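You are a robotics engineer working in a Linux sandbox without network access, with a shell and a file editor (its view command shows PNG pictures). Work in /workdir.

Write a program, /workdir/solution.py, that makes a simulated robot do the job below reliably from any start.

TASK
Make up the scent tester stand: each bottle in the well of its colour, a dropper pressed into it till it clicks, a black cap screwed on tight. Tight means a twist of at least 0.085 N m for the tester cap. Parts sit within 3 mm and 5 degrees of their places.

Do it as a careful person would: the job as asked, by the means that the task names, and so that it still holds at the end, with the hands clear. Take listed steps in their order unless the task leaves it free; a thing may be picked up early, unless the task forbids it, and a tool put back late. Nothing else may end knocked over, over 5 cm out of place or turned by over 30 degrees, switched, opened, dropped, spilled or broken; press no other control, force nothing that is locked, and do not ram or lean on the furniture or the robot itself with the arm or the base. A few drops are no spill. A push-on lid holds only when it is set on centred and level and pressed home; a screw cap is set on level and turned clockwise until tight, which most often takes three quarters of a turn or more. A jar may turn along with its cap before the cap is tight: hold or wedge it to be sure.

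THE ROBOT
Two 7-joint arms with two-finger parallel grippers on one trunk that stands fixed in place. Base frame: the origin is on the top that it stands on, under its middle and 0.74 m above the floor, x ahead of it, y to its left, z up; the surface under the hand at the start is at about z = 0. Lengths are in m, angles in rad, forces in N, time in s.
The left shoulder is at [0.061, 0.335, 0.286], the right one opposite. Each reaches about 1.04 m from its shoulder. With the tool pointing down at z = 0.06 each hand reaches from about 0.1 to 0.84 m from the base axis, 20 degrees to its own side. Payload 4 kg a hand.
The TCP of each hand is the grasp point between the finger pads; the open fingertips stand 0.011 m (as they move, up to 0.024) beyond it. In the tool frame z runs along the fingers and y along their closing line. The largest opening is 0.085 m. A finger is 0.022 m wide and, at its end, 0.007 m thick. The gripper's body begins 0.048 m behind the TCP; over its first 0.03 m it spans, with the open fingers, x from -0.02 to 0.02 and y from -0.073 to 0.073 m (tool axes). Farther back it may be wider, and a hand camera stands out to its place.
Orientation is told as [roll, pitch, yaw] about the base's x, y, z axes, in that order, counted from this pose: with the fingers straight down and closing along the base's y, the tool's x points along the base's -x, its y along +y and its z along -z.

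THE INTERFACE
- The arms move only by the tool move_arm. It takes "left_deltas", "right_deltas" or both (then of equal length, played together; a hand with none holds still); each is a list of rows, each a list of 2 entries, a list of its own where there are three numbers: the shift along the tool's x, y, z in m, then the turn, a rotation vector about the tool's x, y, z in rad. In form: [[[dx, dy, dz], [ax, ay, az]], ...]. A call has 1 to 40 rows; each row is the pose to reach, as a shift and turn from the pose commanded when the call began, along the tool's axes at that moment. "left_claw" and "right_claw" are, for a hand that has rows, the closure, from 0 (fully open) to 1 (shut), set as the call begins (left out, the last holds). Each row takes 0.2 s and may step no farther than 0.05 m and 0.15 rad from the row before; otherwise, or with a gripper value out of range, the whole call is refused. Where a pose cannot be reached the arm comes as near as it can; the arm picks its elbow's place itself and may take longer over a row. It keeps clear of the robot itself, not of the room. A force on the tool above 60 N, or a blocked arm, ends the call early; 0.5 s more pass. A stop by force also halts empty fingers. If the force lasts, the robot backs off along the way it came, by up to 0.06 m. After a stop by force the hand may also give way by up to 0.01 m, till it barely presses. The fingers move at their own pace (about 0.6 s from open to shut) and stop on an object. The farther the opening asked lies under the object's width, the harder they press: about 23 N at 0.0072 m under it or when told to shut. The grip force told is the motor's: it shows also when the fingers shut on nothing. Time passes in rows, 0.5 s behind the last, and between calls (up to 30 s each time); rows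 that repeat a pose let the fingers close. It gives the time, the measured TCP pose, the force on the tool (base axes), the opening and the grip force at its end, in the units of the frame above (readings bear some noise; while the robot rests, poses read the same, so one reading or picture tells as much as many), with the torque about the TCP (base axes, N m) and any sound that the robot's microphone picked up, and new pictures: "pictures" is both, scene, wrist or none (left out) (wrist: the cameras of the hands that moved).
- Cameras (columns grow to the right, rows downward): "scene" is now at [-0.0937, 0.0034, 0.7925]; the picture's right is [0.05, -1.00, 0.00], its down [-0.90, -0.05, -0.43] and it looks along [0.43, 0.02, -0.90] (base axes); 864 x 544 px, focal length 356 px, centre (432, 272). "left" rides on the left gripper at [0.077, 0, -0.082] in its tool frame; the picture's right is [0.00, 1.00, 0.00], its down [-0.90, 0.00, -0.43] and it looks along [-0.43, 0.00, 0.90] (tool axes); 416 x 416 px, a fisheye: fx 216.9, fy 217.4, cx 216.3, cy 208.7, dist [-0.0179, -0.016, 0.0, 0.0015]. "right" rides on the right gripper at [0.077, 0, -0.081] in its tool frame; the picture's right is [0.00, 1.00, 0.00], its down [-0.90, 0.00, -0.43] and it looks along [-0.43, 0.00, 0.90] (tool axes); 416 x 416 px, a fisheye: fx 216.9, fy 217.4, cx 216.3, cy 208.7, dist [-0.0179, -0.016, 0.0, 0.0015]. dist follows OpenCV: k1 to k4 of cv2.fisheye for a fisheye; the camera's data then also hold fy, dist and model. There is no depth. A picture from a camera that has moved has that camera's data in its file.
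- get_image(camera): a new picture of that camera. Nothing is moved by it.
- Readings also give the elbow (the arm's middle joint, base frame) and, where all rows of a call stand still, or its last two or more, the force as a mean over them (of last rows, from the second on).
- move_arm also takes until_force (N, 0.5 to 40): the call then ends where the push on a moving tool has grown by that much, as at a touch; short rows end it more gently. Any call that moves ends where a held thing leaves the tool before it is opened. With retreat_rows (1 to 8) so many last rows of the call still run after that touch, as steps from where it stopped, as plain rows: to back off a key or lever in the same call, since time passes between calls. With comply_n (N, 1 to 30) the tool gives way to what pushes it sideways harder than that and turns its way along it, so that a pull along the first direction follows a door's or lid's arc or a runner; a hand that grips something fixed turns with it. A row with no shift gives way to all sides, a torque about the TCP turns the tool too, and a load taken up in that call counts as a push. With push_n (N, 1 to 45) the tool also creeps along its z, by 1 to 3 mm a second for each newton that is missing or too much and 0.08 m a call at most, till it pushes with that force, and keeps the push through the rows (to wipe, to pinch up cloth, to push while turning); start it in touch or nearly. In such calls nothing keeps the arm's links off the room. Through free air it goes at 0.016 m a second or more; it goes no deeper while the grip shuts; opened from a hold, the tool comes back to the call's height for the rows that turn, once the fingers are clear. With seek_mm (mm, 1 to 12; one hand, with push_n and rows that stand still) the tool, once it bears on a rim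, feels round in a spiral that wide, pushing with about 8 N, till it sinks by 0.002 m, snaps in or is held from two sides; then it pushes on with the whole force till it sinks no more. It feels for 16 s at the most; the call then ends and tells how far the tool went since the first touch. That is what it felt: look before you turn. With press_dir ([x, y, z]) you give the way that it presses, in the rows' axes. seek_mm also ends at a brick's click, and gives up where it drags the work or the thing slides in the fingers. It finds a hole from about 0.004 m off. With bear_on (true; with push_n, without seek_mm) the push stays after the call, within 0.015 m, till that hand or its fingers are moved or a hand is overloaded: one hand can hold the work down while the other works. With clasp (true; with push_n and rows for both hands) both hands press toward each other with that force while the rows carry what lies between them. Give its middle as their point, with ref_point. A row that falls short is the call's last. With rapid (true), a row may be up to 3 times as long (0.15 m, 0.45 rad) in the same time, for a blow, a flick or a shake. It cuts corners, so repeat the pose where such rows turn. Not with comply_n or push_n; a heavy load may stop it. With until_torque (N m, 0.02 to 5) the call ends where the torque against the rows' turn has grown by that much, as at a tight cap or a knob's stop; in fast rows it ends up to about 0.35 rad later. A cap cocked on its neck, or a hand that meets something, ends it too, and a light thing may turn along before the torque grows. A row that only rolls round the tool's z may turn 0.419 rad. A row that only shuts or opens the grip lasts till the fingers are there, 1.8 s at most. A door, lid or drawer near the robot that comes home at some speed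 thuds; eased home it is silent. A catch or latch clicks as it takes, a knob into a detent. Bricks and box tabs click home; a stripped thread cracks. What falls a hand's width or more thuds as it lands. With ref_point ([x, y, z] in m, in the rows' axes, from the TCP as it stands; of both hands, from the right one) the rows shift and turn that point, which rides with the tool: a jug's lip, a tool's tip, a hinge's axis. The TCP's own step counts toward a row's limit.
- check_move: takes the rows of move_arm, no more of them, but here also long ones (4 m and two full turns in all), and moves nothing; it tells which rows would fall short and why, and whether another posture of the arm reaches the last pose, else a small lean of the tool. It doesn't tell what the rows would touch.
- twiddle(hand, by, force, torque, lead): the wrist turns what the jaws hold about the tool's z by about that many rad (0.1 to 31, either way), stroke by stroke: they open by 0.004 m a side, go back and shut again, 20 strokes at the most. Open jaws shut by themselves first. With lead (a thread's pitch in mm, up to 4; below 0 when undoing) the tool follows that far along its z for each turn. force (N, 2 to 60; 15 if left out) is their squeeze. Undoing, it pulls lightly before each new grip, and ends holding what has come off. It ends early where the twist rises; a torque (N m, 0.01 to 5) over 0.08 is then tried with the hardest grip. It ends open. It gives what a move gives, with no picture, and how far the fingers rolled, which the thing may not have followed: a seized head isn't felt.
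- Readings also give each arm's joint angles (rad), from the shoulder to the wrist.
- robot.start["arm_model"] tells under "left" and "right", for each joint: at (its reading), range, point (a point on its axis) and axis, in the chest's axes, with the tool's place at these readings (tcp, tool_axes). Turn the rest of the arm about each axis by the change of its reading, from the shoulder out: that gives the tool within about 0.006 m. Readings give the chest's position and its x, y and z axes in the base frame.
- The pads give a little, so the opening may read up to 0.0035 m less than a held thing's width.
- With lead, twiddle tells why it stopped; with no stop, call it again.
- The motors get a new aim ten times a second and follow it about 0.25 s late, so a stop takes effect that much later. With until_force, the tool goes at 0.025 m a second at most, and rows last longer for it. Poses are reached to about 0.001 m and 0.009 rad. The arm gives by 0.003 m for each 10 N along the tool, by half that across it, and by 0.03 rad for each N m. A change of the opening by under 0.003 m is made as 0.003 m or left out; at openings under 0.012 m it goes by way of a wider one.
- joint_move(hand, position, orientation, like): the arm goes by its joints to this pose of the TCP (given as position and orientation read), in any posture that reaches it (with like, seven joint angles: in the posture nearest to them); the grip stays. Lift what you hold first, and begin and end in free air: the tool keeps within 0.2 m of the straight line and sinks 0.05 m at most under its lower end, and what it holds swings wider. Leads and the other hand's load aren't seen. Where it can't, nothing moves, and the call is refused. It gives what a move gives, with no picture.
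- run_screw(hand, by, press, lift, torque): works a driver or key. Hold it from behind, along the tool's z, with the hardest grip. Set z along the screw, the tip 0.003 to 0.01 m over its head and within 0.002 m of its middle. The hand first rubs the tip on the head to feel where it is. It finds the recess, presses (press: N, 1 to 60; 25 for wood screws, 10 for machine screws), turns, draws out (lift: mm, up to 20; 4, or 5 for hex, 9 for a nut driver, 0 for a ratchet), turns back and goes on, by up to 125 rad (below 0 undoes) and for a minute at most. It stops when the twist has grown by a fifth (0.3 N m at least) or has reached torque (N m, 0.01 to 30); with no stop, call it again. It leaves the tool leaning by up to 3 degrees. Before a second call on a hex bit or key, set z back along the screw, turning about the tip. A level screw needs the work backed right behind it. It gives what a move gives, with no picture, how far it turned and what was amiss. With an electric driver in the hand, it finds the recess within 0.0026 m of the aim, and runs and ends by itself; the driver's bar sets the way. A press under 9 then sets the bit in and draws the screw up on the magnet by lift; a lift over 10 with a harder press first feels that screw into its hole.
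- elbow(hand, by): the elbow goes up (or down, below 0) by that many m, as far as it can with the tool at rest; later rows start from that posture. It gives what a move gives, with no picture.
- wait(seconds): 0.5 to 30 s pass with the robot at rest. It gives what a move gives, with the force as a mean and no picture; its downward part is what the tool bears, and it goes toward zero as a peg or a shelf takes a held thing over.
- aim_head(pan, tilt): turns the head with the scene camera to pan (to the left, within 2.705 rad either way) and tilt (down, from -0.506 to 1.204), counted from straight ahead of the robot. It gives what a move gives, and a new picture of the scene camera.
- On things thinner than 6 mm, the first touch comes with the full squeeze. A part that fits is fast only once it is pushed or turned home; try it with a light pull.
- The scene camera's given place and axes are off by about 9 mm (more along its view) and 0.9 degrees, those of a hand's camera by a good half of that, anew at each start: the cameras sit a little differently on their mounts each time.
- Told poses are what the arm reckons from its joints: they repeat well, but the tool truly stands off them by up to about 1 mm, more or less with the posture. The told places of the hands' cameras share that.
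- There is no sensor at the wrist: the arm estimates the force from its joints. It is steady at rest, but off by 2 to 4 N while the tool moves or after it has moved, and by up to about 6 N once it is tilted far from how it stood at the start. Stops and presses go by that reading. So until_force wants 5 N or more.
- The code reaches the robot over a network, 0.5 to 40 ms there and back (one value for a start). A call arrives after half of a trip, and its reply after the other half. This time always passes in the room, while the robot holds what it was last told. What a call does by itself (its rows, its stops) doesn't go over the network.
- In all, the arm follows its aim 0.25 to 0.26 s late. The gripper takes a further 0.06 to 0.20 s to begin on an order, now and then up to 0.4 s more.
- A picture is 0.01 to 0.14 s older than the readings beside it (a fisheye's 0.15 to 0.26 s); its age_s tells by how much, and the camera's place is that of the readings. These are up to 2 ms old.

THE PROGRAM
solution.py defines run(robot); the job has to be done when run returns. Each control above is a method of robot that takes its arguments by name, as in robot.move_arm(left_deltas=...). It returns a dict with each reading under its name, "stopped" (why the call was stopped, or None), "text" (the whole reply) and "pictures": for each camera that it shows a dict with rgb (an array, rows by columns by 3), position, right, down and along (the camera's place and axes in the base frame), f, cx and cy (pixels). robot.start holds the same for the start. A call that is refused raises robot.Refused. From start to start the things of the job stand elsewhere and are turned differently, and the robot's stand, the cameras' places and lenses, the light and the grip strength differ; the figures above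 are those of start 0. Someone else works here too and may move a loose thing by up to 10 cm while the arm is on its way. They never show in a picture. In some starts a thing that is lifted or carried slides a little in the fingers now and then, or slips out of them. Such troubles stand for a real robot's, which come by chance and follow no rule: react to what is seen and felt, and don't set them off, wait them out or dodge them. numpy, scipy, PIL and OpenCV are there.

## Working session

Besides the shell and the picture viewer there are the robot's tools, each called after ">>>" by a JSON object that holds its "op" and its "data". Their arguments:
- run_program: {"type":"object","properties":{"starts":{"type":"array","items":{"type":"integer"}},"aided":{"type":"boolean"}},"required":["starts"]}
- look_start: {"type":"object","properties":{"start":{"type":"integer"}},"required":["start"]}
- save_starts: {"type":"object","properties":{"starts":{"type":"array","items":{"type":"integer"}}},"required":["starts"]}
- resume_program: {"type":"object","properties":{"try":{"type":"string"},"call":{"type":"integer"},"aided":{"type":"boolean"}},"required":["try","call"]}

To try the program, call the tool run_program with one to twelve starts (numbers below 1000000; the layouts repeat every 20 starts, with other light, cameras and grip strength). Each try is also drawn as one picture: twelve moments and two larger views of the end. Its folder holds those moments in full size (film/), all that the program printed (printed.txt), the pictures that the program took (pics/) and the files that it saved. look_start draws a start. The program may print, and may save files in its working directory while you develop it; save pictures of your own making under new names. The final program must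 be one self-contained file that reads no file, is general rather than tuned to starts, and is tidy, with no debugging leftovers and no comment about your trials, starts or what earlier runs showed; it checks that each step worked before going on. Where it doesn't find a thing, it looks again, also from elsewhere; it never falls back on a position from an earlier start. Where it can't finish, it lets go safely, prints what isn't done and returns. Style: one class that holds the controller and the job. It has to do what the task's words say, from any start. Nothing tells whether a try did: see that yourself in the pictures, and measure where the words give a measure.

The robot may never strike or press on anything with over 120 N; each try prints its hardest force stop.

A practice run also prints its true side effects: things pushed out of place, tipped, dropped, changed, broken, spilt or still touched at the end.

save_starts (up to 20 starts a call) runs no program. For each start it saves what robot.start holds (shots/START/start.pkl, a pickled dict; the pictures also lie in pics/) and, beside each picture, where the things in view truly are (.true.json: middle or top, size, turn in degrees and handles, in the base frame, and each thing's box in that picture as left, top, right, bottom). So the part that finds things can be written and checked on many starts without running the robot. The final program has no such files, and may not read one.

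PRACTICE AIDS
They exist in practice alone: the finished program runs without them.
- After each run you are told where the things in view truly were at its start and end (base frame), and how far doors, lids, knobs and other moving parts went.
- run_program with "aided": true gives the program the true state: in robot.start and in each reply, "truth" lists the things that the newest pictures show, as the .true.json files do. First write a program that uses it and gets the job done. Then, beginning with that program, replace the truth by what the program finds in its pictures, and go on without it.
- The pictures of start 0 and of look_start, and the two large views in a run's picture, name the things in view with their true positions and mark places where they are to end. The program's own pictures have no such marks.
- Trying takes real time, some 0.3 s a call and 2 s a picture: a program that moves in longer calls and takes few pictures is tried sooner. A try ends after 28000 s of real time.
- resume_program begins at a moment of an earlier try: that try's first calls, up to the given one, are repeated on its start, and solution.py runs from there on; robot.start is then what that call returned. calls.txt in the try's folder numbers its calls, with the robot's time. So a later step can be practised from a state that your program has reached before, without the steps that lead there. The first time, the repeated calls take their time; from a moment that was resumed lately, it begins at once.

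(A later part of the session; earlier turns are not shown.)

View /workdir/pics/m.png

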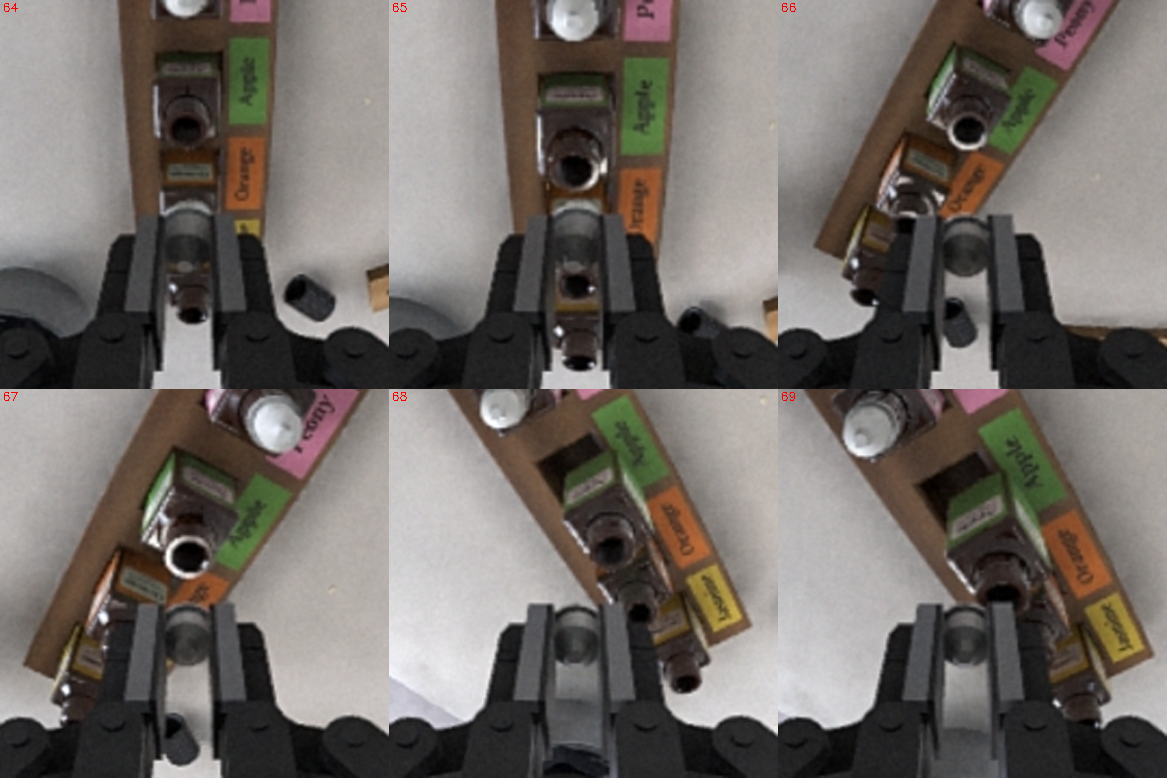

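```bash
cd /workdir; wc -l src/*.py; cat src/a_head.py src/b_optics.py src/c_motion.py
```

```text
  216 src/a_head.py
  384 src/b_optics.py
  264 src/c_motion.py
  338 src/d_vision.py
  193 src/e_plan.py
  274 src/f_job.py
 1669 total
"""Makes up the scent tester stand: bottles into their wells, then droppers, then caps.

Upright bottles are carried by one hand. A part that lies on its side is taken across its
foot by one hand and passed to the other, which holds it along its axis and sets it in from
above. Poses are 4 x 4 matrices; a part's own z points from its foot to its head.
"""
from functools import cache
from itertools import product
from types import SimpleNamespace as Data

import cv2
import numpy as np
from numpy.linalg import inv, norm
from scipy.spatial.transform import Rotation

X, Y, Z = np.eye(3)
HANDS = ('left', 'right')
OTHER = {'left': 'right', 'right': 'left'}
SIDE = {'left': 1, 'right': -1}
DOWN = np.diag([-1., 1., -1., 1.])
ACROSS = np.array([[0, 0, 1, 0], [0, -1, 0, 0], [1, 0, 0, 0], [0, 0, 0, 1.]])
ALONG = np.array([[0, 1, 0, 0], [1, 0, 0, 0], [0, 0, -1, 0], [0, 0, 0, 1.]])
STILL = [[0, 0, 0], [0, 0, 0]]
WIDEST = 0.085
TRAVEL_HEIGHT = 0.18
TRAVEL_FLOOR = 0.11
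SWIVELS = np.array([0, -0.3, 0.3, -0.6, 0.6, -0.9, 0.9])
JOINT_LIMITS = np.array([2.9, 2.1, 2.6, 2.49, 2.6, 1.97, 2.85])
CAP_TORQUE = 0.13
CAP_LEAD_MM = 3.0
PROBES = [0.0019 * np.array([np.cos(angle), np.sin(angle), 0]) for angle in np.radians([180, 0, 120, 300, 240, 60])]
SIGHT = 0.42

TABLE = (0.85, 1.22)
CARD = Data(width=0.42, height=0.3, lean=0.6, setback=0.23)
WELLS = [(0.056 * index, 0.005) for index in range(-2, 3)]
TAGS = [(x, -0.026) for x, _ in WELLS]

# least: the agreement that all edges and the crosswise ones need for it to count as still there.
STAND = Data(half=(0.148, 0.04, 0.015), tags=TAGS, least=(0.35, 0.33))
BOARD = Data(half=(0.11, 0.02, 0.007), tags=[], least=(0.3, -1))

# solids: (round, from, to, half width) along the axis.  lying: height and droop of the axis.
# edge, bite: where the giver's pad ends along the axis and how far it reaches past the axis.
# reach: the part's middle along the taker's tool.  seat: its middle when set in.  top: its top.
# slack: how far above its seat it may stop and still be in.  crease: the weight of inner edges.
# score: the edge agreement of a clear sighting.  least: the share of it that a known and a new
# thing need.  shade: this percentile of its pixels is at least so much darker than the table.
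PARTS = {
    'bottle': Data(half=(0.015, 0.015, 0.037), lying=(0.015, 0), edge=-0.016, bite=0.011,
                   foot_width=0.030, head_width=0.030, openings=(0.052, 0.04), reach=0.023,
                   seat=0.049, top=0.086, slack=0.006, crease=0, score=0.8, least=(0.55, 0.7), shade=(20, 0.3),
                   solids=((False, -0.036, 0.0168, 0.0145), (True, 0.0168, 0.0367, 0.0085))),
    'dropper': Data(half=(0.0085, 0.0085, 0.012), lying=(0.0076, 0.215), edge=-0.0065, bite=0.006,
                    foot_width=0.0112, head_width=0.0128, openings=(0.028, 0.021), reach=0.024,
                    seat=0.091, top=0.103, slack=0.0045, crease=0.7, score=0.5, least=(0.3, 0.48), shade=(5, 0.12),
                    solids=((True, -0.012, -0.005, 0.0056), (True, -0.005, -0.003, 0.0085),
                            (True, -0.003, 0.0063, 0.0065), (True, 0.0063, 0.012, 0.00225))),
    'cap': Data(half=(0.013, 0.013, 0.0175), lying=(0.013, 0), edge=-0.003, bite=0.0095,
                foot_width=0.0256, head_width=0.0256, openings=(0.043, 0.035), reach=0.0245,
                seat=0.095, top=0.113, slack=0.005, crease=0.3, score=1.35, least=(0.33, 0.58), shade=(40, 0.6),
                solids=((True, -0.0171, 0.0171, 0.0128),)),
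}
KINDS = tuple(PARTS)
LABEL = Data(bore=0.0058, fields=((0.0129, -0.033, 0.0132), (0.0113, -0.0082, 0.0085)))


def shift(offset):
    pose = np.eye(4)
    pose[:3, 3] = offset
    return pose


def turn(vector):
    pose = np.eye(4)
    pose[:3, :3] = Rotation.from_rotvec(vector).as_matrix()
    return pose


def nudge(numbers):
    """The pose that a shift and a rotation vector lead to."""
    return shift(numbers[:3]) @ turn(numbers[3:6])


def flat(x, y, yaw, z=0.0):
    return shift([x, y, z]) @ turn(yaw * Z)


def slid(pose, numbers):
    """A pose shifted over the table and turned on the spot."""
    return shift(pose[:3, 3]) @ flat(*numbers) @ shift(-pose[:3, 3]) @ pose


def moved(pose, points):
    return np.asarray(points) @ pose[:3, :3].T + pose[:3, 3]


def unit(vectors):
    return vectors / (norm(vectors, axis=-1, keepdims=True) + 1e-12)


def among(thing, things):
    return any(thing is other for other in things)


def heading(vector):
    return np.arctan2(vector[1], vector[0])


def wrapped(angle):
    return (angle + np.pi) % (2 * np.pi) - np.pi


def between(start, end):
    """The shift and the rotation vector that lead from one pose to another, in its axes."""
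    step = inv(start) @ end
    return step[:3, 3], Rotation.from_matrix(step[:3, :3]).as_rotvec()


def zyz(matrices):
    return np.stack([np.arctan2(matrices[..., 1, 2], matrices[..., 0, 2]),
                     np.arccos(np.clip(matrices[..., 2, 2], -1, 1)),
                     np.arctan2(matrices[..., 2, 1], -matrices[..., 2, 0])], -1)


def lying_pose(kind, x, y, yaw):
    """A part on its side with its head toward yaw; its own x points down."""
    height, droop = PARTS[kind].lying
    return flat(x, y, yaw, height) @ turn((np.pi / 2 + droop) * Y)


def upright_pose(kind, x, y, yaw):
    return flat(x, y, yaw, PARTS[kind].half[2])


def is_upright(pose):
    return abs(pose[2, 2]) > 0.7


def rested(kind, pose):
    """How a part comes to rest that is let go at this pose just above the table."""
    if is_upright(pose):
        return upright_pose(kind, *pose[:2, 3], heading(pose[:3, 0])) @ turn(np.pi * (pose[2, 2] < 0) * X)
    return lying_pose(kind, *pose[:2, 3], heading(pose[:3, 2]))


def approach(goal, height):
    """The poses by which a goal is approached: at travelling height, just above it, and itself."""
    return [shift(max(TRAVEL_HEIGHT - goal[2, 3], height) * Z) @ goal, shift(height * Z) @ goal, goal]


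def block(pose, half, radius=0.0):
    """An obstacle: a box, grown by a radius, as one row of numbers."""
    return np.r_[pose[:3, :3].ravel(), pose[:3, 3], half, radius]


def ball_blocks(balls):
    return [block(shift(ball[:3]), (0, 0, 0), ball[3]) for ball in balls]


def gaps(balls, blocks):
    """The distance from each ball (x, y, z, radius) to the nearest obstacle."""
    blocks = np.asarray(blocks)
    axes = blocks[:, :9].reshape(-1, 3, 3)
    local = balls[..., :3] @ np.hstack(axes) - np.einsum('mi,mij->mj', blocks[:, 9:12], axes).ravel()
    beyond = np.abs(local.reshape(*balls.shape[:-1], -1, 3)) - blocks[:, 12:15]
    distance = norm(np.maximum(beyond, 0), axis=-1) + np.minimum(beyond.max(-1), 0)
    return (distance - blocks[:, 15]).min(-1) - balls[..., 3]


def placed(poses, balls):
    """Balls given in a tool's frame, at each of the tool's poses."""
    poses = np.asarray(poses)
    centres = np.einsum('nij,mj->nmi', poses[:, :3, :3], balls[:, :3]) + poses[:, None, :3, 3]
    return np.dstack([centres, np.tile(balls[:, 3], (len(poses), 1))])


def tip_reach(opening):
    """How far the fingertips stand beyond the TCP."""
    return np.sqrt(0.05715 ** 2 - (0.0372 - (WIDEST - opening) / 2) ** 2) - 0.0324


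def finger_balls(opening):
    tip, half = tip_reach(opening), opening / 2
    balls = [(x, half + 0.0035, tip - back, 0.0036)
             for x, back in product((-0.008, 0, 0.008), (0.003, 0.011))]
    balls += [(x, half + 0.006, tip - back, 0.0065) for x, back in product((-0.005, 0.005), (0.02, 0.03))]
    return np.array(balls + [(x, -y, z, r) for x, y, z, r in balls])


def body_balls(opening):
    """The finger links, the gripper's body and what is mounted on it."""
    tip, half = tip_reach(opening), opening / 2
    balls = [(x, half + out, tip - back, 0.011)
             for x, (out, back) in product((-0.009, 0.009), ((0.008, 0.042), (0.021, 0.051)))]
    balls += [(0, half / 2 + 0.038, tip - 0.072, 0.016), (0, 0.054, tip - 0.092, 0.016),
              (0, 0.018, -0.08, 0.03), (0.056, 0.024, -0.165, 0.03)]
    balls += [(x, -y, z, r) for x, y, z, r in balls]
    balls += [(0, 0, -back, 0.044) for back in (0.115, 0.15, 0.19, 0.23, 0.27)]
    return np.array(balls + [(0.08, 0, -0.092, 0.026), (0.05, 0, -0.11, 0.025), (-0.04, 0, -0.125, 0.02)])


def hand_balls(opening, held=None):
    balls = np.vstack([finger_balls(opening), body_balls(opening)])
    if held is None:
        return balls
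    wide, _, long = PARTS[held.kind].half
    ends = moved(held.offset, [(wide - long) * Z, (long - wide) * Z])
    return np.vstack([balls, np.c_[ends, [1.2 * wide] * 2]])


def lowest_tip(pose, opening):
    corners = [(x, side * (width / 2 + 0.007), tip_reach(width))
               for x, side, width in product((-0.011, 0.011), (-1, 1), opening)]
    return moved(pose, corners)[:, 2].min()


def project(view, points):
    """The pixels at which points of the base frame show."""
    local = (np.asarray(points) - view.pose[:3, 3]) @ view.pose[:3, :3]
    if view.dist is None:
        return local[..., :2] / np.maximum(local[..., 2:], 1e-3) * view.focal + view.centre
    radius = norm(local[..., :2], axis=-1, keepdims=True) + 1e-12
    angle = np.minimum(np.arctan2(radius, local[..., 2:]), 1.5)
    return local[..., :2] / radius * angle * np.polyval(view.dist, angle ** 2) * view.focal + view.centre


def sample(image, pixels):
    """The image's values at any array of pixels; zero outside of it."""
    flatter = np.asarray(pixels, np.float32).reshape(-1, 2)
    padded = np.vstack([flatter, np.zeros((1024 - len(flatter) % 1024, 2), np.float32)]).reshape(-1, 1024, 2)
    values = cv2.remap(image, padded, None, cv2.INTER_LINEAR).reshape(-1, *image.shape[2:])
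    return values[:len(flatter)].reshape(pixels.shape[:-1] + image.shape[2:])


def plane_grid(xs, ys, z):
    return np.stack(np.broadcast_arrays(xs[:, None], ys[None, :], z), -1)


def blur(image, sigma):
    return cv2.GaussianBlur(image, (0, 0), sigma)


def spread(image, rows, columns):
    return cv2.dilate(image, np.ones((rows, columns), np.uint8))


def edge_field(rgb):
    """How clearly an edge runs through each pixel and which way, as a vector of the doubled angle."""
    down, right = np.gradient(blur(rgb, 0.7), axis=(0, 1))
    field = np.dstack([(right ** 2 - down ** 2).mean(2), 2 * (right * down).mean(2)])
    slope = np.sqrt(norm(field, axis=2)) + 1e-6
    field /= (slope * (blur(slope, 2.5) + 1.5))[..., None]
    return field - blur(field, 5)


def line(start, end, spacing):
    """An edge: points along it, each with the piece of it that the point stands for."""
    count = int(norm(end - start) / spacing) + 1
    piece = np.tile((end - start) / count, (count, 1))
    return np.c_[start + piece * (np.arange(count)[:, None] + 0.5), piece]


def polygon(corners, spacing):
    return np.vstack([line(start, end, spacing) for start, end in zip(corners, np.roll(corners, -1, 0))])


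def rectangle(middle, half, spacing):
    return polygon(np.array([(1, 1, 0), (-1, 1, 0), (-1, -1, 0), (1, -1, 0)]) * (*half[:2], 0) + middle, spacing)


def circle(height, radius, spacing):
    angles = np.linspace(0, 2 * np.pi, int(2 * np.pi * radius / spacing) + 2)[1:]
    x, y, step = radius * np.cos(angles), radius * np.sin(angles), angles[0]
    return np.c_[x, y, np.full_like(x, height), -y * step, x * step, 0 * x]


@cache
def rims(kind):
    """The edges of a part's solids that do not depend on where it is seen from."""
    spacing, edges = PARTS[kind].half[0] / 6, []
    for is_round, low, high, half in PARTS[kind].solids:
        for height in (low, high):
            edges.append(circle(height, half, spacing) if is_round else rectangle(height * Z, (half, half), spacing))
        for x, y in () if is_round else product((-half, half), repeat=2):
            edges.append(line(np.array((x, y, low)), np.array((x, y, high)), spacing))
    return np.vstack(edges)


@cache
def bottle_marks(quarter):
    """The mouth of a bottle, or the label and its name field on one of the four sides."""
    if quarter is None:
        return circle(PARTS['bottle'].solids[-1][2], LABEL.bore, 0.002)
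    face = turn(quarter * np.pi / 2 * Z)
    return np.vstack([polygon(moved(face, [(0.015, -half, low), (0.015, half, low), (0.015, half, high),
                                           (0.015, -half, high)]), 0.003) for half, low, high in LABEL.fields])


def cast(kind, eye, sights):
    """How far along rays from the eye a part is met, and its normals there; all in the part's axes."""
    depth, normals = np.full(len(sights), np.inf), np.zeros_like(sights)
    for is_round, low, high, half in PARTS[kind].solids:
        crossings = (np.array([[(-half, -half, low)], [(half, half, high)]]) - eye) / (sights + 1e-12)
        near, far = crossings.min(0), crossings.max(0)
        if is_round:
            slant = (sights[:, :2] ** 2).sum(1, keepdims=True) + 1e-12
            middle = -sights[:, :2] @ eye[:2, None] / slant
            root = np.sqrt(np.maximum(middle ** 2 - (eye[:2] @ eye[:2] - half ** 2) / slant, 0))
            near[:, :2], far[:, :2] = middle - root, middle + root
        entry = near.max(1)
        hit = (entry < far.min(1) - 0.0007) & (entry < depth)
        depth[hit] = entry[hit]
        normals[hit] = np.where(near[hit, 2:] == entry[hit, None], Z,
                                (eye + sights[hit] * entry[hit, None]) * (1, 1, 0) / half)
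    return depth, normals


def outline(kind, view, pose):
    """The edges of a part at this pose that show in the view; creases count for less than its contour."""
    part, eye = PARTS[kind], moved(inv(pose), view.pose[:3, 3])
    edges = [rims(kind)]
    for (is_round, low, high, half), side in product(part.solids, (-1, 1)):
        if is_round and norm(eye[:2]) > half:
            angle = heading(eye) + side * np.arccos(half / norm(eye[:2]))
            foot = np.array((half * np.cos(angle), half * np.sin(angle), low))
            edges.append(line(foot, foot + (high - low) * Z, part.half[0] / 6))
    edges = np.vstack(edges)
    behind = cast(kind, eye, unit(edges[:, :3] - eye))[0] - norm(edges[:, :3] - eye, axis=1)
    edges[behind < 0.0005, 3:] *= part.crease
    edges = [edges[(behind > -0.0005) & edges[:, 3:].any(1)]]
    if kind == 'bottle':
        facing = unit(eye) @ np.array([X, Y, -X, -Y, Z]).T - np.r_[[0.015] * 4, 0.037] / norm(eye)
        edges += [bottle_marks(quarter) for quarter, slope in zip((0, 1, 2, 3, None), facing) if slope > 0.15]
    return np.vstack(edges)


def drawn(view, pose, edges):
    """Where edges show in the picture: their pixels, their normals and their lengths there."""
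    pixels, ends = project(view, moved(pose, [edges[:, :3], edges[:, :3] + edges[:, 3:]]))
    return pixels, unit(ends - pixels)[:, ::-1] * (1, -1), norm(ends - pixels, axis=1)


def response(field, pixels, normals):
    """How well the picture's edges at these pixels agree with these normals."""
< truncated lines 354-587 >
..., 0.002)[:, :3] for ring in (0.002, 0.004, 0.006)]))
    side = moved(pose, [(radius * np.cos(angle), radius * np.sin(angle), z)
                        for angle, z in product(heading(eye) + np.linspace(-0.9, 0.9, 7), np.linspace(-0.012, 0.012, 5))])
    wall = np.percentile(sample(view.grey, project(view, side)), 10) - view.white.mean()
    weight = max((abs(eye[2]) - long) / (eye @ eye) - 0.7, 0) * (sample(view.clear, project(view, disc)).mean() > 0.7)
    return end * pose[:3, 2] * weight * np.clip(2 * tint(view, disc).mean() - wall + 2.2, -1, 1)


def dark_seeds(view):
    """The middles of dark patches that are large enough for a cap or a bottle's shoulder."""
    dark = cv2.morphologyEx(np.uint8((blur(view.tone.mean(2), 1) < -0.6) * view.free), cv2.MORPH_CLOSE, np.ones((3, 3)))
    return peaks(blur(cv2.distanceTransform(dark, cv2.DIST_L2, 5) * view.range / view.focal[0], 1), 0.005, 9)


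def pale_seeds(view):
    """The places at which pale ground shows shading that runs more than one way."""
    pale = cv2.erode(view.pale * view.free, np.ones((7, 7)), borderValue=0)
    fine, coarse = (blur(view.grey * pale, sigma) / (blur(pale, sigma) + 1e-3) for sigma in (1, 2.5))
    down, right = np.array(np.gradient(fine - coarse)) * cv2.erode(pale, np.ones((3, 3)))
    across, along, mixed = (blur(values, 4) for values in (right * right, down * down, right * down))
    weaker = (across + along - np.hypot(across - along, 2 * mixed)) * pale
    return peaks(weaker, 6 * np.median(weaker[pale > 0]), 15)[:12] if pale.any() else []

class TesterStand:
    """The controller and the job."""

    def __init__(self, robot):
        self.robot = robot
        self.state = robot.start
        self.random = np.random.default_rng(0)
        self.arms = {hand: self.arm_model(hand) for hand in HANDS}
        self.held = dict.fromkeys(HANDS)
        self.mounts = {}
        self.corner = self.card = self.stand = self.board = self.tags = None
        self.things = []
        self.last_place, self.lost = np.array([0.3, 0.0]), None
        self.failed = []
        self.sounds = ''
        self.trying = None
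        self.finished = False
        self.level = [0] * len(WELLS)

    # Kinematics

    def arm_model(self, hand):
        model, chest = self.state['arm_model'][hand], np.array(self.state['chest position'])
        points = np.array(model['point']) + chest
        twists = np.zeros((7, 4, 4))
        for twist, axis, point in zip(twists, unit(np.array(model['axis'])), points):
            twist[:3, :3] = np.cross(np.eye(3), axis)
            twist[:3, 3] = -np.cross(axis, point)
        tool = shift(np.array(model['tcp']) + chest)
        tool[:3, :3] = np.array(model['tool_axes']).T
        side = SIDE[hand]
        return Data(at=np.array(model['at']), points=points, twists=twists, tool=tool,
                    shoulder=np.r_[points[0, :2], points[1, 2]],
                    signs=np.array([-side, 1, side, 1, side, 1, side]),
                    upper=norm(points[3] - points[1]), fore=norm(points[5] - points[3]),
                    last=norm(tool[:3, 3] - points[5]))

    def forward(self, hand, postures):
        """The tool's poses and the joints' places for a list of postures."""
        arm = self.arms[hand]
        angles = (np.asarray(postures) - arm.at)[:, :, None, None]
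        steps = np.eye(4) + np.sin(angles) * arm.twists + (1 - np.cos(angles)) * (arm.twists @ arm.twists)
        chain, joints = np.eye(4), []
        for index, point in enumerate(arm.points):
            chain = chain @ steps[:, index]
            joints.append(chain[:, :3, :3] @ point + chain[:, :3, 3])
        return chain @ arm.tool, np.stack(joints, 1)

    def inverse(self, hand, poses):
        """A posture for each pose and elbow swivel; NaN where the arm cannot take it."""
        arm = self.arms[hand]
        poses = np.repeat(np.asarray(poses), len(SWIVELS), axis=0)
        swivel = np.tile(SWIVELS, len(poses) // len(SWIVELS))[:, None]
        wrist = poses[:, :3, 3] - arm.last * poses[:, :3, 2] - arm.shoulder
        for _ in range(3):
            span, along = norm(wrist, axis=1, keepdims=True), unit(wrist)
            up = unit(Z - along * along[:, 2:])
            out = np.cos(swivel) * up + np.sin(swivel) * np.cross(along, up)
            cosine = np.clip((arm.upper ** 2 + span ** 2 - arm.fore ** 2) / (2 * arm.upper * span), -1, 0.999)
            upper = cosine * along + np.sqrt(1 - cosine ** 2) * out
            fore = unit(wrist - arm.upper * upper)
            hinge = unit(np.cross(upper, fore))
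            first = zyz(np.stack([np.cross(hinge, upper), hinge, upper], -1))
            back = np.abs(first[:, 2]) > np.pi / 2
            first[back] = first[back] * (1, -1, 1) + (np.pi, 0, np.pi)
            elbow = np.arccos(np.clip((upper * fore).sum(1), -1, 1))
            forearm = np.stack([np.cross(hinge, fore), hinge, fore], 1)
            last = zyz(forearm @ poses[:, :3, :3] * (-1, -1, 1))
            postures = wrapped(np.c_[first, elbow, last] * arm.signs)
            miss = poses[:, :3, 3] - self.forward(hand, postures)[0][:, :3, 3]
            wrist = wrist + miss
        postures[(norm(miss, axis=1) > 0.003) | (np.abs(postures) > JOINT_LIMITS).any(1)
                 | (postures[:, 3] < 0.25)] = np.nan
        return postures.reshape(-1, len(SWIVELS), 7)

    def pose(self, hand):
        pose = shift(self.state[hand + '_position'])
        pose[:3, :3] = Rotation.from_euler('xyz', self.state[hand + '_orientation']).as_matrix()
        return pose @ DOWN

    def posture(self, hand):
        return np.array(self.state[hand + '_joint angles'])

    def width(self, hand):
        return self.state[hand + '_grip_width']

    # Clearance

    def link_balls(self, hand, postures):
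        joints = self.forward(hand, postures)[1]
        shoulder, elbow, wrist = joints[:, 1], joints[:, 3], joints[:, 5]
        centres = [shoulder + (elbow - shoulder) * part for part in (0.4, 0.55, 0.7, 0.85, 1)]
        centres += [elbow + (wrist - elbow) * part for part in (0.2, 0.4, 0.6, 0.8, 1)]
        radii = [0.055] * 3 + [0.07, 0.07, 0.06] + [0.05] * 3 + [0.055]
        return np.dstack([np.stack(centres, 1), np.tile(radii, (len(joints), 1))])

    def arm_balls(self, hand, postures):
        tool = placed(self.forward(hand, postures)[0], hand_balls(self.width(hand), self.held[hand]))
        return np.concatenate([self.link_balls(hand, postures), tool], 1)

    def arm_blocks(self, hand):
        return ball_blocks(self.arm_balls(hand, [self.posture(hand)])[0])

    def columns(self):
        """The columns on which the arms stand."""
        return [row for arm in self.arms.values() for row in (
            block(shift(arm.shoulder), (0, 0, 0), 0.068),
            block(shift(arm.shoulder * (1, 1, 0.5)), (0, 0, arm.shoulder[2] / 2), 0.049))]

    def room(self):
        """The walls, the card, the trunk and the arms' columns."""
        back, left = self.corner
        blocks = [block(shift([back + 0.5, 0, 0]), (0.5, 2, 2)), block(shift([0, left + 0.5, 0]), (2, 0.5, 2)),
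                  block(shift([-0.1, 0, 0.5]), (0.11, 0.02, 0.5), 0.02), block(shift(0.0475 * Z), (0.07, 0.028, 0.0475)),
                  block(np.eye(4), (0.02, 0.02, 0.01), 0.03)] + self.columns()
        if self.card is None:
            return blocks + [block(self.card_pose(back - CARD.setback, left - TABLE[1] / 2, 0),
                                   (0.02, 1, CARD.height), 0.01)]
        return blocks + [block(self.card @ shift(CARD.height / 2 * Z), (0, CARD.width / 2, CARD.height / 2), 0.01)]

    @staticmethod
    def card_pose(x, y, yaw):
        return flat(x, y, yaw) @ turn(CARD.lean * Y)

    def seat(self, well, height):
        return self.stand @ shift([*WELLS[well], height])

    def clutter(self, but_thing=None, but_well=None):
        """The room and all that stands on the table."""
        return (self.room() + self.stand_blocks(but_well) + self.board_blocks()
                + [block(thing.pose, PARTS[thing.kind].half) for thing in self.things if thing is not but_thing])

    def stations(self, hand, poses):
        """The best run of postures through the poses with its cost, or None."""
        runs = self.inverse(hand, poses).transpose(1, 0, 2)
        steps = np.abs(np.diff(runs, axis=1, prepend=runs[:, :1])).max((1, 2))
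        usable = steps < 1.5
        if not usable.any():
            return None
        runs = runs[usable]
        clear = gaps(self.link_balls(hand, runs.reshape(-1, 7)), self.room()).reshape(len(runs), -1).min(1)
        slack = (JOINT_LIMITS - np.abs(runs)).min((1, 2))
        cost = (0.4 * np.abs(SWIVELS[usable]) + 0.08 * np.abs(runs[:, 0] - self.posture(hand)).max(1)
                + 8 * np.maximum(0.08 - clear, 0) + 1.5 * np.maximum(0.3 - slack, 0)
                + np.maximum(0.7 - runs[:, :, 3].min(1), 0) + np.where(clear > 0.005, 0, np.inf))
        best = cost.argmin()
        return Data(hand=hand, poses=poses, postures=runs[best], cost=cost[best]) if cost[best] < np.inf else None

    # Motion

    def command(self, control, **arguments):
        """Calls the robot, and notices a thing that has left the fingers."""
        self.state = getattr(self.robot, control)(**arguments)
        self.sounds += str(self.state.get('heard', ''))
        for hand in HANDS:
            held = self.held[hand]
            if held is not None and self.width(hand) < 0.6 * held.width:
                self.held[hand], self.lost = None, self.pose(hand)[:2, 3]
                raise RuntimeError(f'the {held.kind} slipped out of the {hand} hand')
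        return self.state

    def rows(self, hand, poses, pace=0.035, spin=0.14):
        start = last = self.pose(hand)
        rows = []
        for pose in poses:
            offset, rotation = between(last, pose)
            count = int(max(norm(offset) / pace, norm(rotation) / spin)) + 1
            for part in np.arange(1, count + 1) / count:
                step = between(start, last @ shift(offset * part) @ turn(rotation * part))
                rows.append([vector.tolist() for vector in step])
            last = pose
        return rows

    def glide(self, hand, *poses, **options):
        """Moves the tool along straight lines; tells whether it was stopped."""
        return self.command('move_arm', **{hand + '_deltas': self.rows(hand, poses)}, **options)['stopped']

    def reach(self, hand, *poses, **options):
        """Moves the tool along straight lines that have to be free."""
        stopped = self.glide(hand, *poses, **options)
        offset, rotation = between(self.pose(hand), poses[-1])
        if norm(offset) > 0.004 or norm(rotation) > 0.04:
            raise RuntimeError(f'the {hand} hand fell short: {stopped}')

    def press(self, hand, force, rows=5, **options):
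        return self.command('move_arm', **{hand + '_deltas': [STILL] * rows}, push_n=force, **options)

    def set_opening(self, hand, opening):
        if opening == 0 or abs(opening - self.width(hand)) > 0.002:
            self.command('move_arm', **{hand + '_deltas': [STILL], hand + '_claw': max(0, 1 - opening / WIDEST)})
        return self.width(hand)

    def let_go(self, hand, opening):
        self.held[hand] = None
        self.set_opening(hand, opening)

    def rise(self, hand):
        """Draws the hand straight up to where it can travel."""
        pose = self.pose(hand)
        if pose[2, 3] < TRAVEL_HEIGHT - 0.025:
            self.glide(hand, shift((TRAVEL_HEIGHT - pose[2, 3]) * Z) @ pose)

    def route(self, hand, goal):
        """Postures that lead to the goal clear of everything, or None."""
        start = self.posture(hand)
        blocks = self.room() + self.arm_blocks(OTHER[hand]) + [block(np.eye(4), (2, 2, TRAVEL_FLOOR))]
        needed = np.minimum(gaps(self.arm_balls(hand, [start, goal]), blocks).min() - 0.002, 0.005)

        def free(first, last):
            count = int(np.abs(last - first).max() / 0.1) + 2
            return all(gaps(self.arm_balls(hand, part), blocks).min() > needed
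                       for part in np.array_split(np.linspace(first, last, count), count // 8 + 1))

        if free(start, goal):
            return [goal]
        noise = self.random.normal(size=(300, 7)) * (0.3, 0.25, 0.2, 0.3, 0.2, 0.3, 0) - (0, 0.2, 0, 0, 0, 0, 0)
        vias = np.clip(start + (goal - start) * self.random.random((300, 7)) + noise, -JOINT_LIMITS, JOINT_LIMITS)
        vias = vias[np.argsort(norm(vias - start, axis=1) + norm(vias - goal, axis=1))]
        return next(([via, goal] for via in vias if free(via, via) and free(start, via) and free(via, goal)), None)

    def swing(self, hand, route, pose=None):
        """Follows a route by the joints, in legs short enough to be taken directly."""
        legs = []
        for first, last in zip([self.posture(hand)] + route, route):
            legs += list(np.linspace(first, last, int(np.abs(last - first).max() / 2) + 2)[1:])
        poses = list(self.forward(hand, legs)[0])
        if pose is not None:
            poses[-1] = pose
        for posture, target in zip(legs, poses):
            orientation = Rotation.from_matrix((target @ DOWN)[:3, :3]).as_euler('xyz')
            reply = self.command('joint_move', hand=hand, position=target[:3, 3].tolist(),
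                                 orientation=orientation.tolist(), like=posture.tolist())
            if reply['stopped']:
                raise RuntimeError(f'the {hand} arm was stopped on its way: {reply["stopped"]}')

    def park(self, hand):
        """Raises the arm out of the way of the other arm and of the head's camera."""
        posture = np.r_[np.array([0.3 * SIDE[hand], -0.25, 0, 1.35, 0, 1.5]) * self.arms[hand].signs[:6],
                        np.clip(self.posture(hand)[6], -2.6, 2.6)]
        if np.abs(posture - self.posture(hand)).max() > 0.15:
            self.rise(hand)
            route = self.route(hand, posture)
            if route is None:
                raise RuntimeError(f'the {hand} arm has no way to its parking place')
            self.swing(hand, route)

    def travel(self, run, meeting=False):
        """Takes an arm to the first pose of a run; the other arm makes room for the whole run."""
        hand, other = run.hand, OTHER[run.hand]
        self.rise(hand)
        crowded = not meeting and gaps(self.arm_balls(hand, run.postures), self.arm_blocks(other)).min() < 0.06
        route = None if crowded else self.route(hand, run.postures[0])
        if route is None and not meeting:
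            self.park(other)
            route = self.route(hand, run.postures[0])
        if route is None:
            raise RuntimeError(f'the {hand} arm finds no free way')
        self.swing(hand, route, run.poses[0])

    def can_reach(self, hand, *poses):
        reply = self.robot.check_move(**{hand + '_deltas': self.rows(hand, poses)})
        return 'fall short' not in reply['text']
```

```bash
cd /workdir; cat src/f_job.py
```

```text
    # The job

    def attempt(self, run, meeting=False):
        """Travels to a run, which counts as failed until it has been carried out."""
        self.trying = (run.hand, run.poses[-1])
        self.travel(run, meeting)

    def go_on(self, run, index):
        """Moves to just above a run's end, if the hand is still about at this pose of it; tells whether it was."""
        offset, rotation = between(self.pose(run.hand), run.poses[index])
        if norm(offset) > (0.015 if index else 0.04) or norm(rotation) > 0.3:
            return False
        self.trying = (run.hand, run.poses[-1])
        if not self.can_reach(run.hand, *run.poses[index:]):
            raise RuntimeError(f'the {run.hand} arm does not reach far enough')
        self.reach(run.hand, *run.poses[index:2])
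        return True

    def candidates(self, kind):
        """The known things of a kind that a well is waiting for; searches if there are none."""
        for searching in (False, True):
            if searching:
                self.survey(kind)
            things = [thing for thing in self.things if thing.kind == kind and self.open_wells(thing)]
            if things:
                return things
        raise RuntimeError(f'no {kind} was found')

    def next_plan(self, kind):
        """The plan for the next thing of a kind; if all are hemmed in, for one that is in the way."""
        things = self.candidates(kind)
        plan = self.choose(things)
        if plan is None:
            place = things[self.random.integers(len(things))].pose[:3, 3]
            self.look_over(place[:2])
            plan = (self.choose(self.candidates(kind))
                    or self.choose([thing for thing in self.things if norm(thing.pose[:3, 3] - place) < 0.06]))
        if plan is None:
            raise RuntimeError(f'there is no free grip on any {kind}')
        return plan

    def close_in(self, kind):
        """Brings a hand over a thing, looking from high and from low; gives the plan for it."""
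        plan = self.next_plan(kind)
        for _ in range(6):
            hand, thing, seen = plan.run.hand, plan.thing, []
            self.attempt(plan.run)
            self.set_opening(hand, plan.grip.opening)
            for index in (0, 1):
                seen += self.inspect(self.look(hand))
                plan = (among(thing, self.things) and self.choose([thing])) or self.next_plan(kind)
                if plan.thing is not thing or plan.run.hand != hand or not self.go_on(plan.run, index):
                    break
                self.set_opening(hand, plan.grip.opening)
            else:
                if among(thing, seen) or self.doubt(hand, plan.grip.tool):
                    return plan
                self.forget(thing)
                self.lost = thing.pose[:2, 3]
                raise RuntimeError(f'the {thing.kind} cannot be seen from the {hand} hand')
        raise RuntimeError(f'no hand got over a {kind}')

    def feel_to(self, hand, goal):
        """Moves the open hand round a thing; a single stop by force may be the arm's own doing."""
        if self.glide(hand, goal, until_force=10):
            self.reach(hand, goal, until_force=10)

    def pick(self, plan):
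        hand, grip, thing = plan.run.hand, plan.grip, plan.thing
        self.lost = thing.pose[:2, 3]
        self.feel_to(hand, grip.tool)
        width = self.set_opening(hand, 0)
        self.forget(thing)
        if abs(width - grip.width) > (0.0012 if grip.passable and thing.kind == 'dropper' else 0.005):
            self.set_opening(hand, max(grip.opening, width + 0.006))
            raise RuntimeError(f'the grip on the {thing.kind} is {width * 1000:.1f} mm wide')
        self.lost = None
        self.held[hand] = Data(kind=thing.kind, clues=thing.clues, well=plan.well, passable=grip.passable,
                               offset=grip.offset, width=width, tries=0)
        self.reach(hand, plan.run.poses[0])
        self.check_held(hand, [self.look(hand)])

    def set_down(self, hand):
        held, run = self.held[hand], self.resting_place(hand)
        self.attempt(run)
        self.inspect(self.look(hand))
        if self.squeeze(run.poses, held.width + 0.015, self.clutter()) == np.inf:
            raise RuntimeError(f'the spot for the {held.kind} is taken')
        self.reach(hand, run.poses[1])
        self.glide(hand, run.poses[2], until_force=7)
        pose = rested(held.kind, self.pose(hand) @ held.offset)
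        self.let_go(hand, held.width + 0.015)
        self.things.append(self.new_thing(held.kind, pose, held.clues if held.kind == 'bottle' else 5 * pose[:3, 2]))
        self.reach(hand, run.poses[0])
        self.inspect(self.look(hand))

    def hand_over(self, giver):
        """Passes the held thing to the other hand, which takes it by its head."""
        taker, held = OTHER[giver], self.held[giver]
        part, meeting = PARTS[held.kind], self.meeting(giver)
        self.attempt(meeting.giving)
        self.attempt(meeting.taking, meeting=True)
        self.set_opening(taker, part.openings[0])
        goal = self.check_held(giver, [self.look(giver), self.look(taker)]) @ inv(meeting.offset)
        for _ in range(3):
            self.reach(taker, goal @ shift(-0.02 * Z))
            self.feel_to(taker, goal)
            width = self.set_opening(taker, 0)
            if abs(width - part.head_width) < 0.0012:
                break
            self.set_opening(taker, part.openings[0])
            goal = goal @ shift(np.sign(part.head_width - width) * 0.0025 * Z)
        else:
            raise RuntimeError(f'the {taker} hand got no proper hold on the {held.kind}')
        self.held[taker] = Data(**vars(held) | {'passable': False, 'offset': meeting.offset, 'width': width, 'tries': 0})
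        self.let_go(giver, part.openings[0])
        self.reach(giver, meeting.giving.poses[1])
        self.check_held(taker, [self.look(taker), self.look(giver)])

    def line_up(self, hand, well):
        """Holds the thing just above its place, as freshly seen; gives the pose at which it is in."""
        held = self.held[hand]
        for _ in range(3):
            run = self.insertion(hand, held.kind, held.offset, [well])
            if run is None:
                break
            self.attempt(run)
            for index in (0, 1):
                view = self.look(hand)
                self.check_held(hand, [view])
                self.follow_stand(view)
                run.poses = self.insertion_poses(held.kind, held.offset, well, run.spin)
                if not self.go_on(run, index):
                    break
            else:
                return run.poses[2]
        raise RuntimeError(f'the {hand} hand cannot get over well {well + 1}')

    def sink(self, hand, goal):
        """Lowers the held thing till it bears; gives how far above the goal it has stopped."""
        for _ in range(2):
            if self.pose(hand)[2, 3] - goal[2, 3] > PARTS[self.held[hand].kind].slack:
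                self.glide(hand, shift(-0.009 * Z) @ goal, until_force=7)
        return self.pose(hand)[2, 3] - goal[2, 3]

    def lower(self, hand, goal):
        """Lowers the thing into its place; if it lands on the rim, tries all round and then feels for it."""
        held = self.held[hand]
        slack, height = PARTS[held.kind].slack, self.sink(hand, goal)
        if held.kind == 'cap' and height > 0.02:
            held.offset, held.well = held.offset @ turn(np.pi * X), None
            raise RuntimeError('the cap is held upside down')
        for probe in PROBES:
            if height > slack:
                aim = shift(moved(turn(heading(goal[:3, 0]) * Z), probe)) @ goal
                self.glide(hand, shift(0.004 * Z) @ self.pose(hand), shift((height + 0.004) * Z) @ aim)
                height = self.sink(hand, aim)
        if height > slack:
            self.press(hand, 10, seek_mm=5, press_dir=(-goal[2, :3]).tolist())
        if not -0.0075 < self.pose(hand)[2, 3] - goal[2, 3] <= slack:
            raise RuntimeError(f'the {held.kind} does not go into its place')

    def click_in(self, hand):
        for force in (18, 24, 32):
            if 'snap' not in self.sounds:
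                self.press(hand, force, rows=8)
        if 'snap' not in self.sounds:
            raise RuntimeError('the dropper did not click')

    def free_roll(self, hand, well, way):
        """How far the hand can roll one way over a well, up to a stroke's length."""
        pose, blocks = self.pose(hand), self.clutter(but_well=well) + self.arm_blocks(OTHER[hand])
        for angle in np.arange(0.1, 2.05, 0.1):
            if (gaps(placed([pose @ turn(way * angle * Z)], body_balls(0.04)), blocks).min() < 0.004
                    or abs(self.posture(hand)[6] + SIDE[hand] * way * angle) > 2.5):
                break
        return angle - 0.1

    def stroke(self, hand, well, way, torque):
        """Rolls the open hand back, then turns the cap on (way 1) or off (way -1) as far as there is room."""
        self.glide(hand, self.pose(hand) @ turn(-way * self.free_roll(hand, well, -way) * Z))
        reply = self.command('twiddle', hand=hand, by=way * max(self.free_roll(hand, well, way), 0.5), force=20,
                             torque=torque, lead=way * CAP_LEAD_MM)
        return max(abs(reply['fingers rolled']), 0.4), 'torque asked' in reply['text']

    def screw_cap(self, hand, well):
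        """Turns the cap on until it has run down its thread and is tight; else takes it off again."""
        held = self.held[hand]
        self.press(hand, 5, rows=3)
        turned, tight = self.free_roll(hand, well, 1), 0
        self.glide(hand, self.pose(hand) @ turn(turned * Z), push_n=5)
        self.let_go(hand, held.width + 0.01)
        while turned < 18 and tight < 2:
            angle, resists = self.stroke(hand, well, 1, CAP_TORQUE)
            turned, tight = turned + angle, (tight + 1) * resists
        if tight == 2 and turned > 5.5:
            return
        while turned > -2 and self.width(hand) > held.width + 0.003:
            turned -= self.stroke(hand, well, -1, 4 * CAP_TORQUE)[0]
        self.held[hand] = held
        self.set_opening(hand, 0)
        raise RuntimeError('the cap did not get tight')

    def insert(self, hand):
        kind, well = self.held[hand].kind, self.held[hand].well
        goal = self.line_up(hand, well)
        self.sounds = ''
        self.lower(hand, goal)
        if kind == 'dropper':
            self.click_in(hand)
        elif kind == 'cap':
            self.screw_cap(hand, well)
        self.let_go(hand, PARTS[kind].head_width + 0.01)
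        self.level[well] += 1

    def advance(self, kind):
        """Takes the next step toward setting in a thing of the kind."""
        hand = next((hand for hand in HANDS if self.held[hand] is not None), None)
        if hand is None:
            return self.pick(self.close_in(kind))
        held = self.held[hand]
        held.tries += 1
        if held.well is None or held.tries > 3:
            return self.set_down(hand)
        return self.hand_over(hand) if held.passable else self.insert(hand)

    def recover(self):
        """Draws the hands apart and up, and looks at the place where a thing may have been lost."""
        close = norm(self.pose('left')[:3, 3] - self.pose('right')[:3, 3]) < 0.08
        for hand in HANDS:
            if close and self.held[hand] is None:
                self.set_opening(hand, max(self.width(hand), 0.028))
                self.glide(hand, self.pose(hand) @ shift(-0.06 * Z))
        for hand in HANDS:
            self.rise(hand)
        if self.lost is not None:
            self.last_place, self.lost = self.lost, None
            self.look_over(self.last_place)

    def persist(self, step, done, patience):
        """Repeats a step until it is done or patience is at an end; setbacks use it up faster."""
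        while patience > 0 and not done():
            patience -= 1
            self.trying = None
            try:
                self.recover()
                step()
            except (RuntimeError, self.robot.Refused) as setback:
                print(f'Setback at {self.state["t"]:.0f} s: {setback}')
                self.failed += [self.trying] if self.trying else []
                patience -= 3
        return done()

    def finish(self):
        """Puts down what the hands still hold and takes them out of the way."""
        for hand in HANDS:
            if self.held[hand] is not None:
                self.set_down(hand)
        for hand in HANDS:
            self.park(hand)
        self.finished = True

    def work(self):
        if self.persist(self.get_bearings, lambda: self.tags is not None, 16):
            for level, kind in enumerate(KINDS):
                self.persist(lambda: self.advance(kind), lambda: level not in self.level, 90)
        self.persist(self.finish, lambda: self.finished, 16)
        for well, level in enumerate(self.level):
            if level < len(KINDS):
                print(f'Not done: well {well + 1} lacks its {", ".join(KINDS[level:])}.')


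def run(robot):
    TesterStand(robot).work()
```

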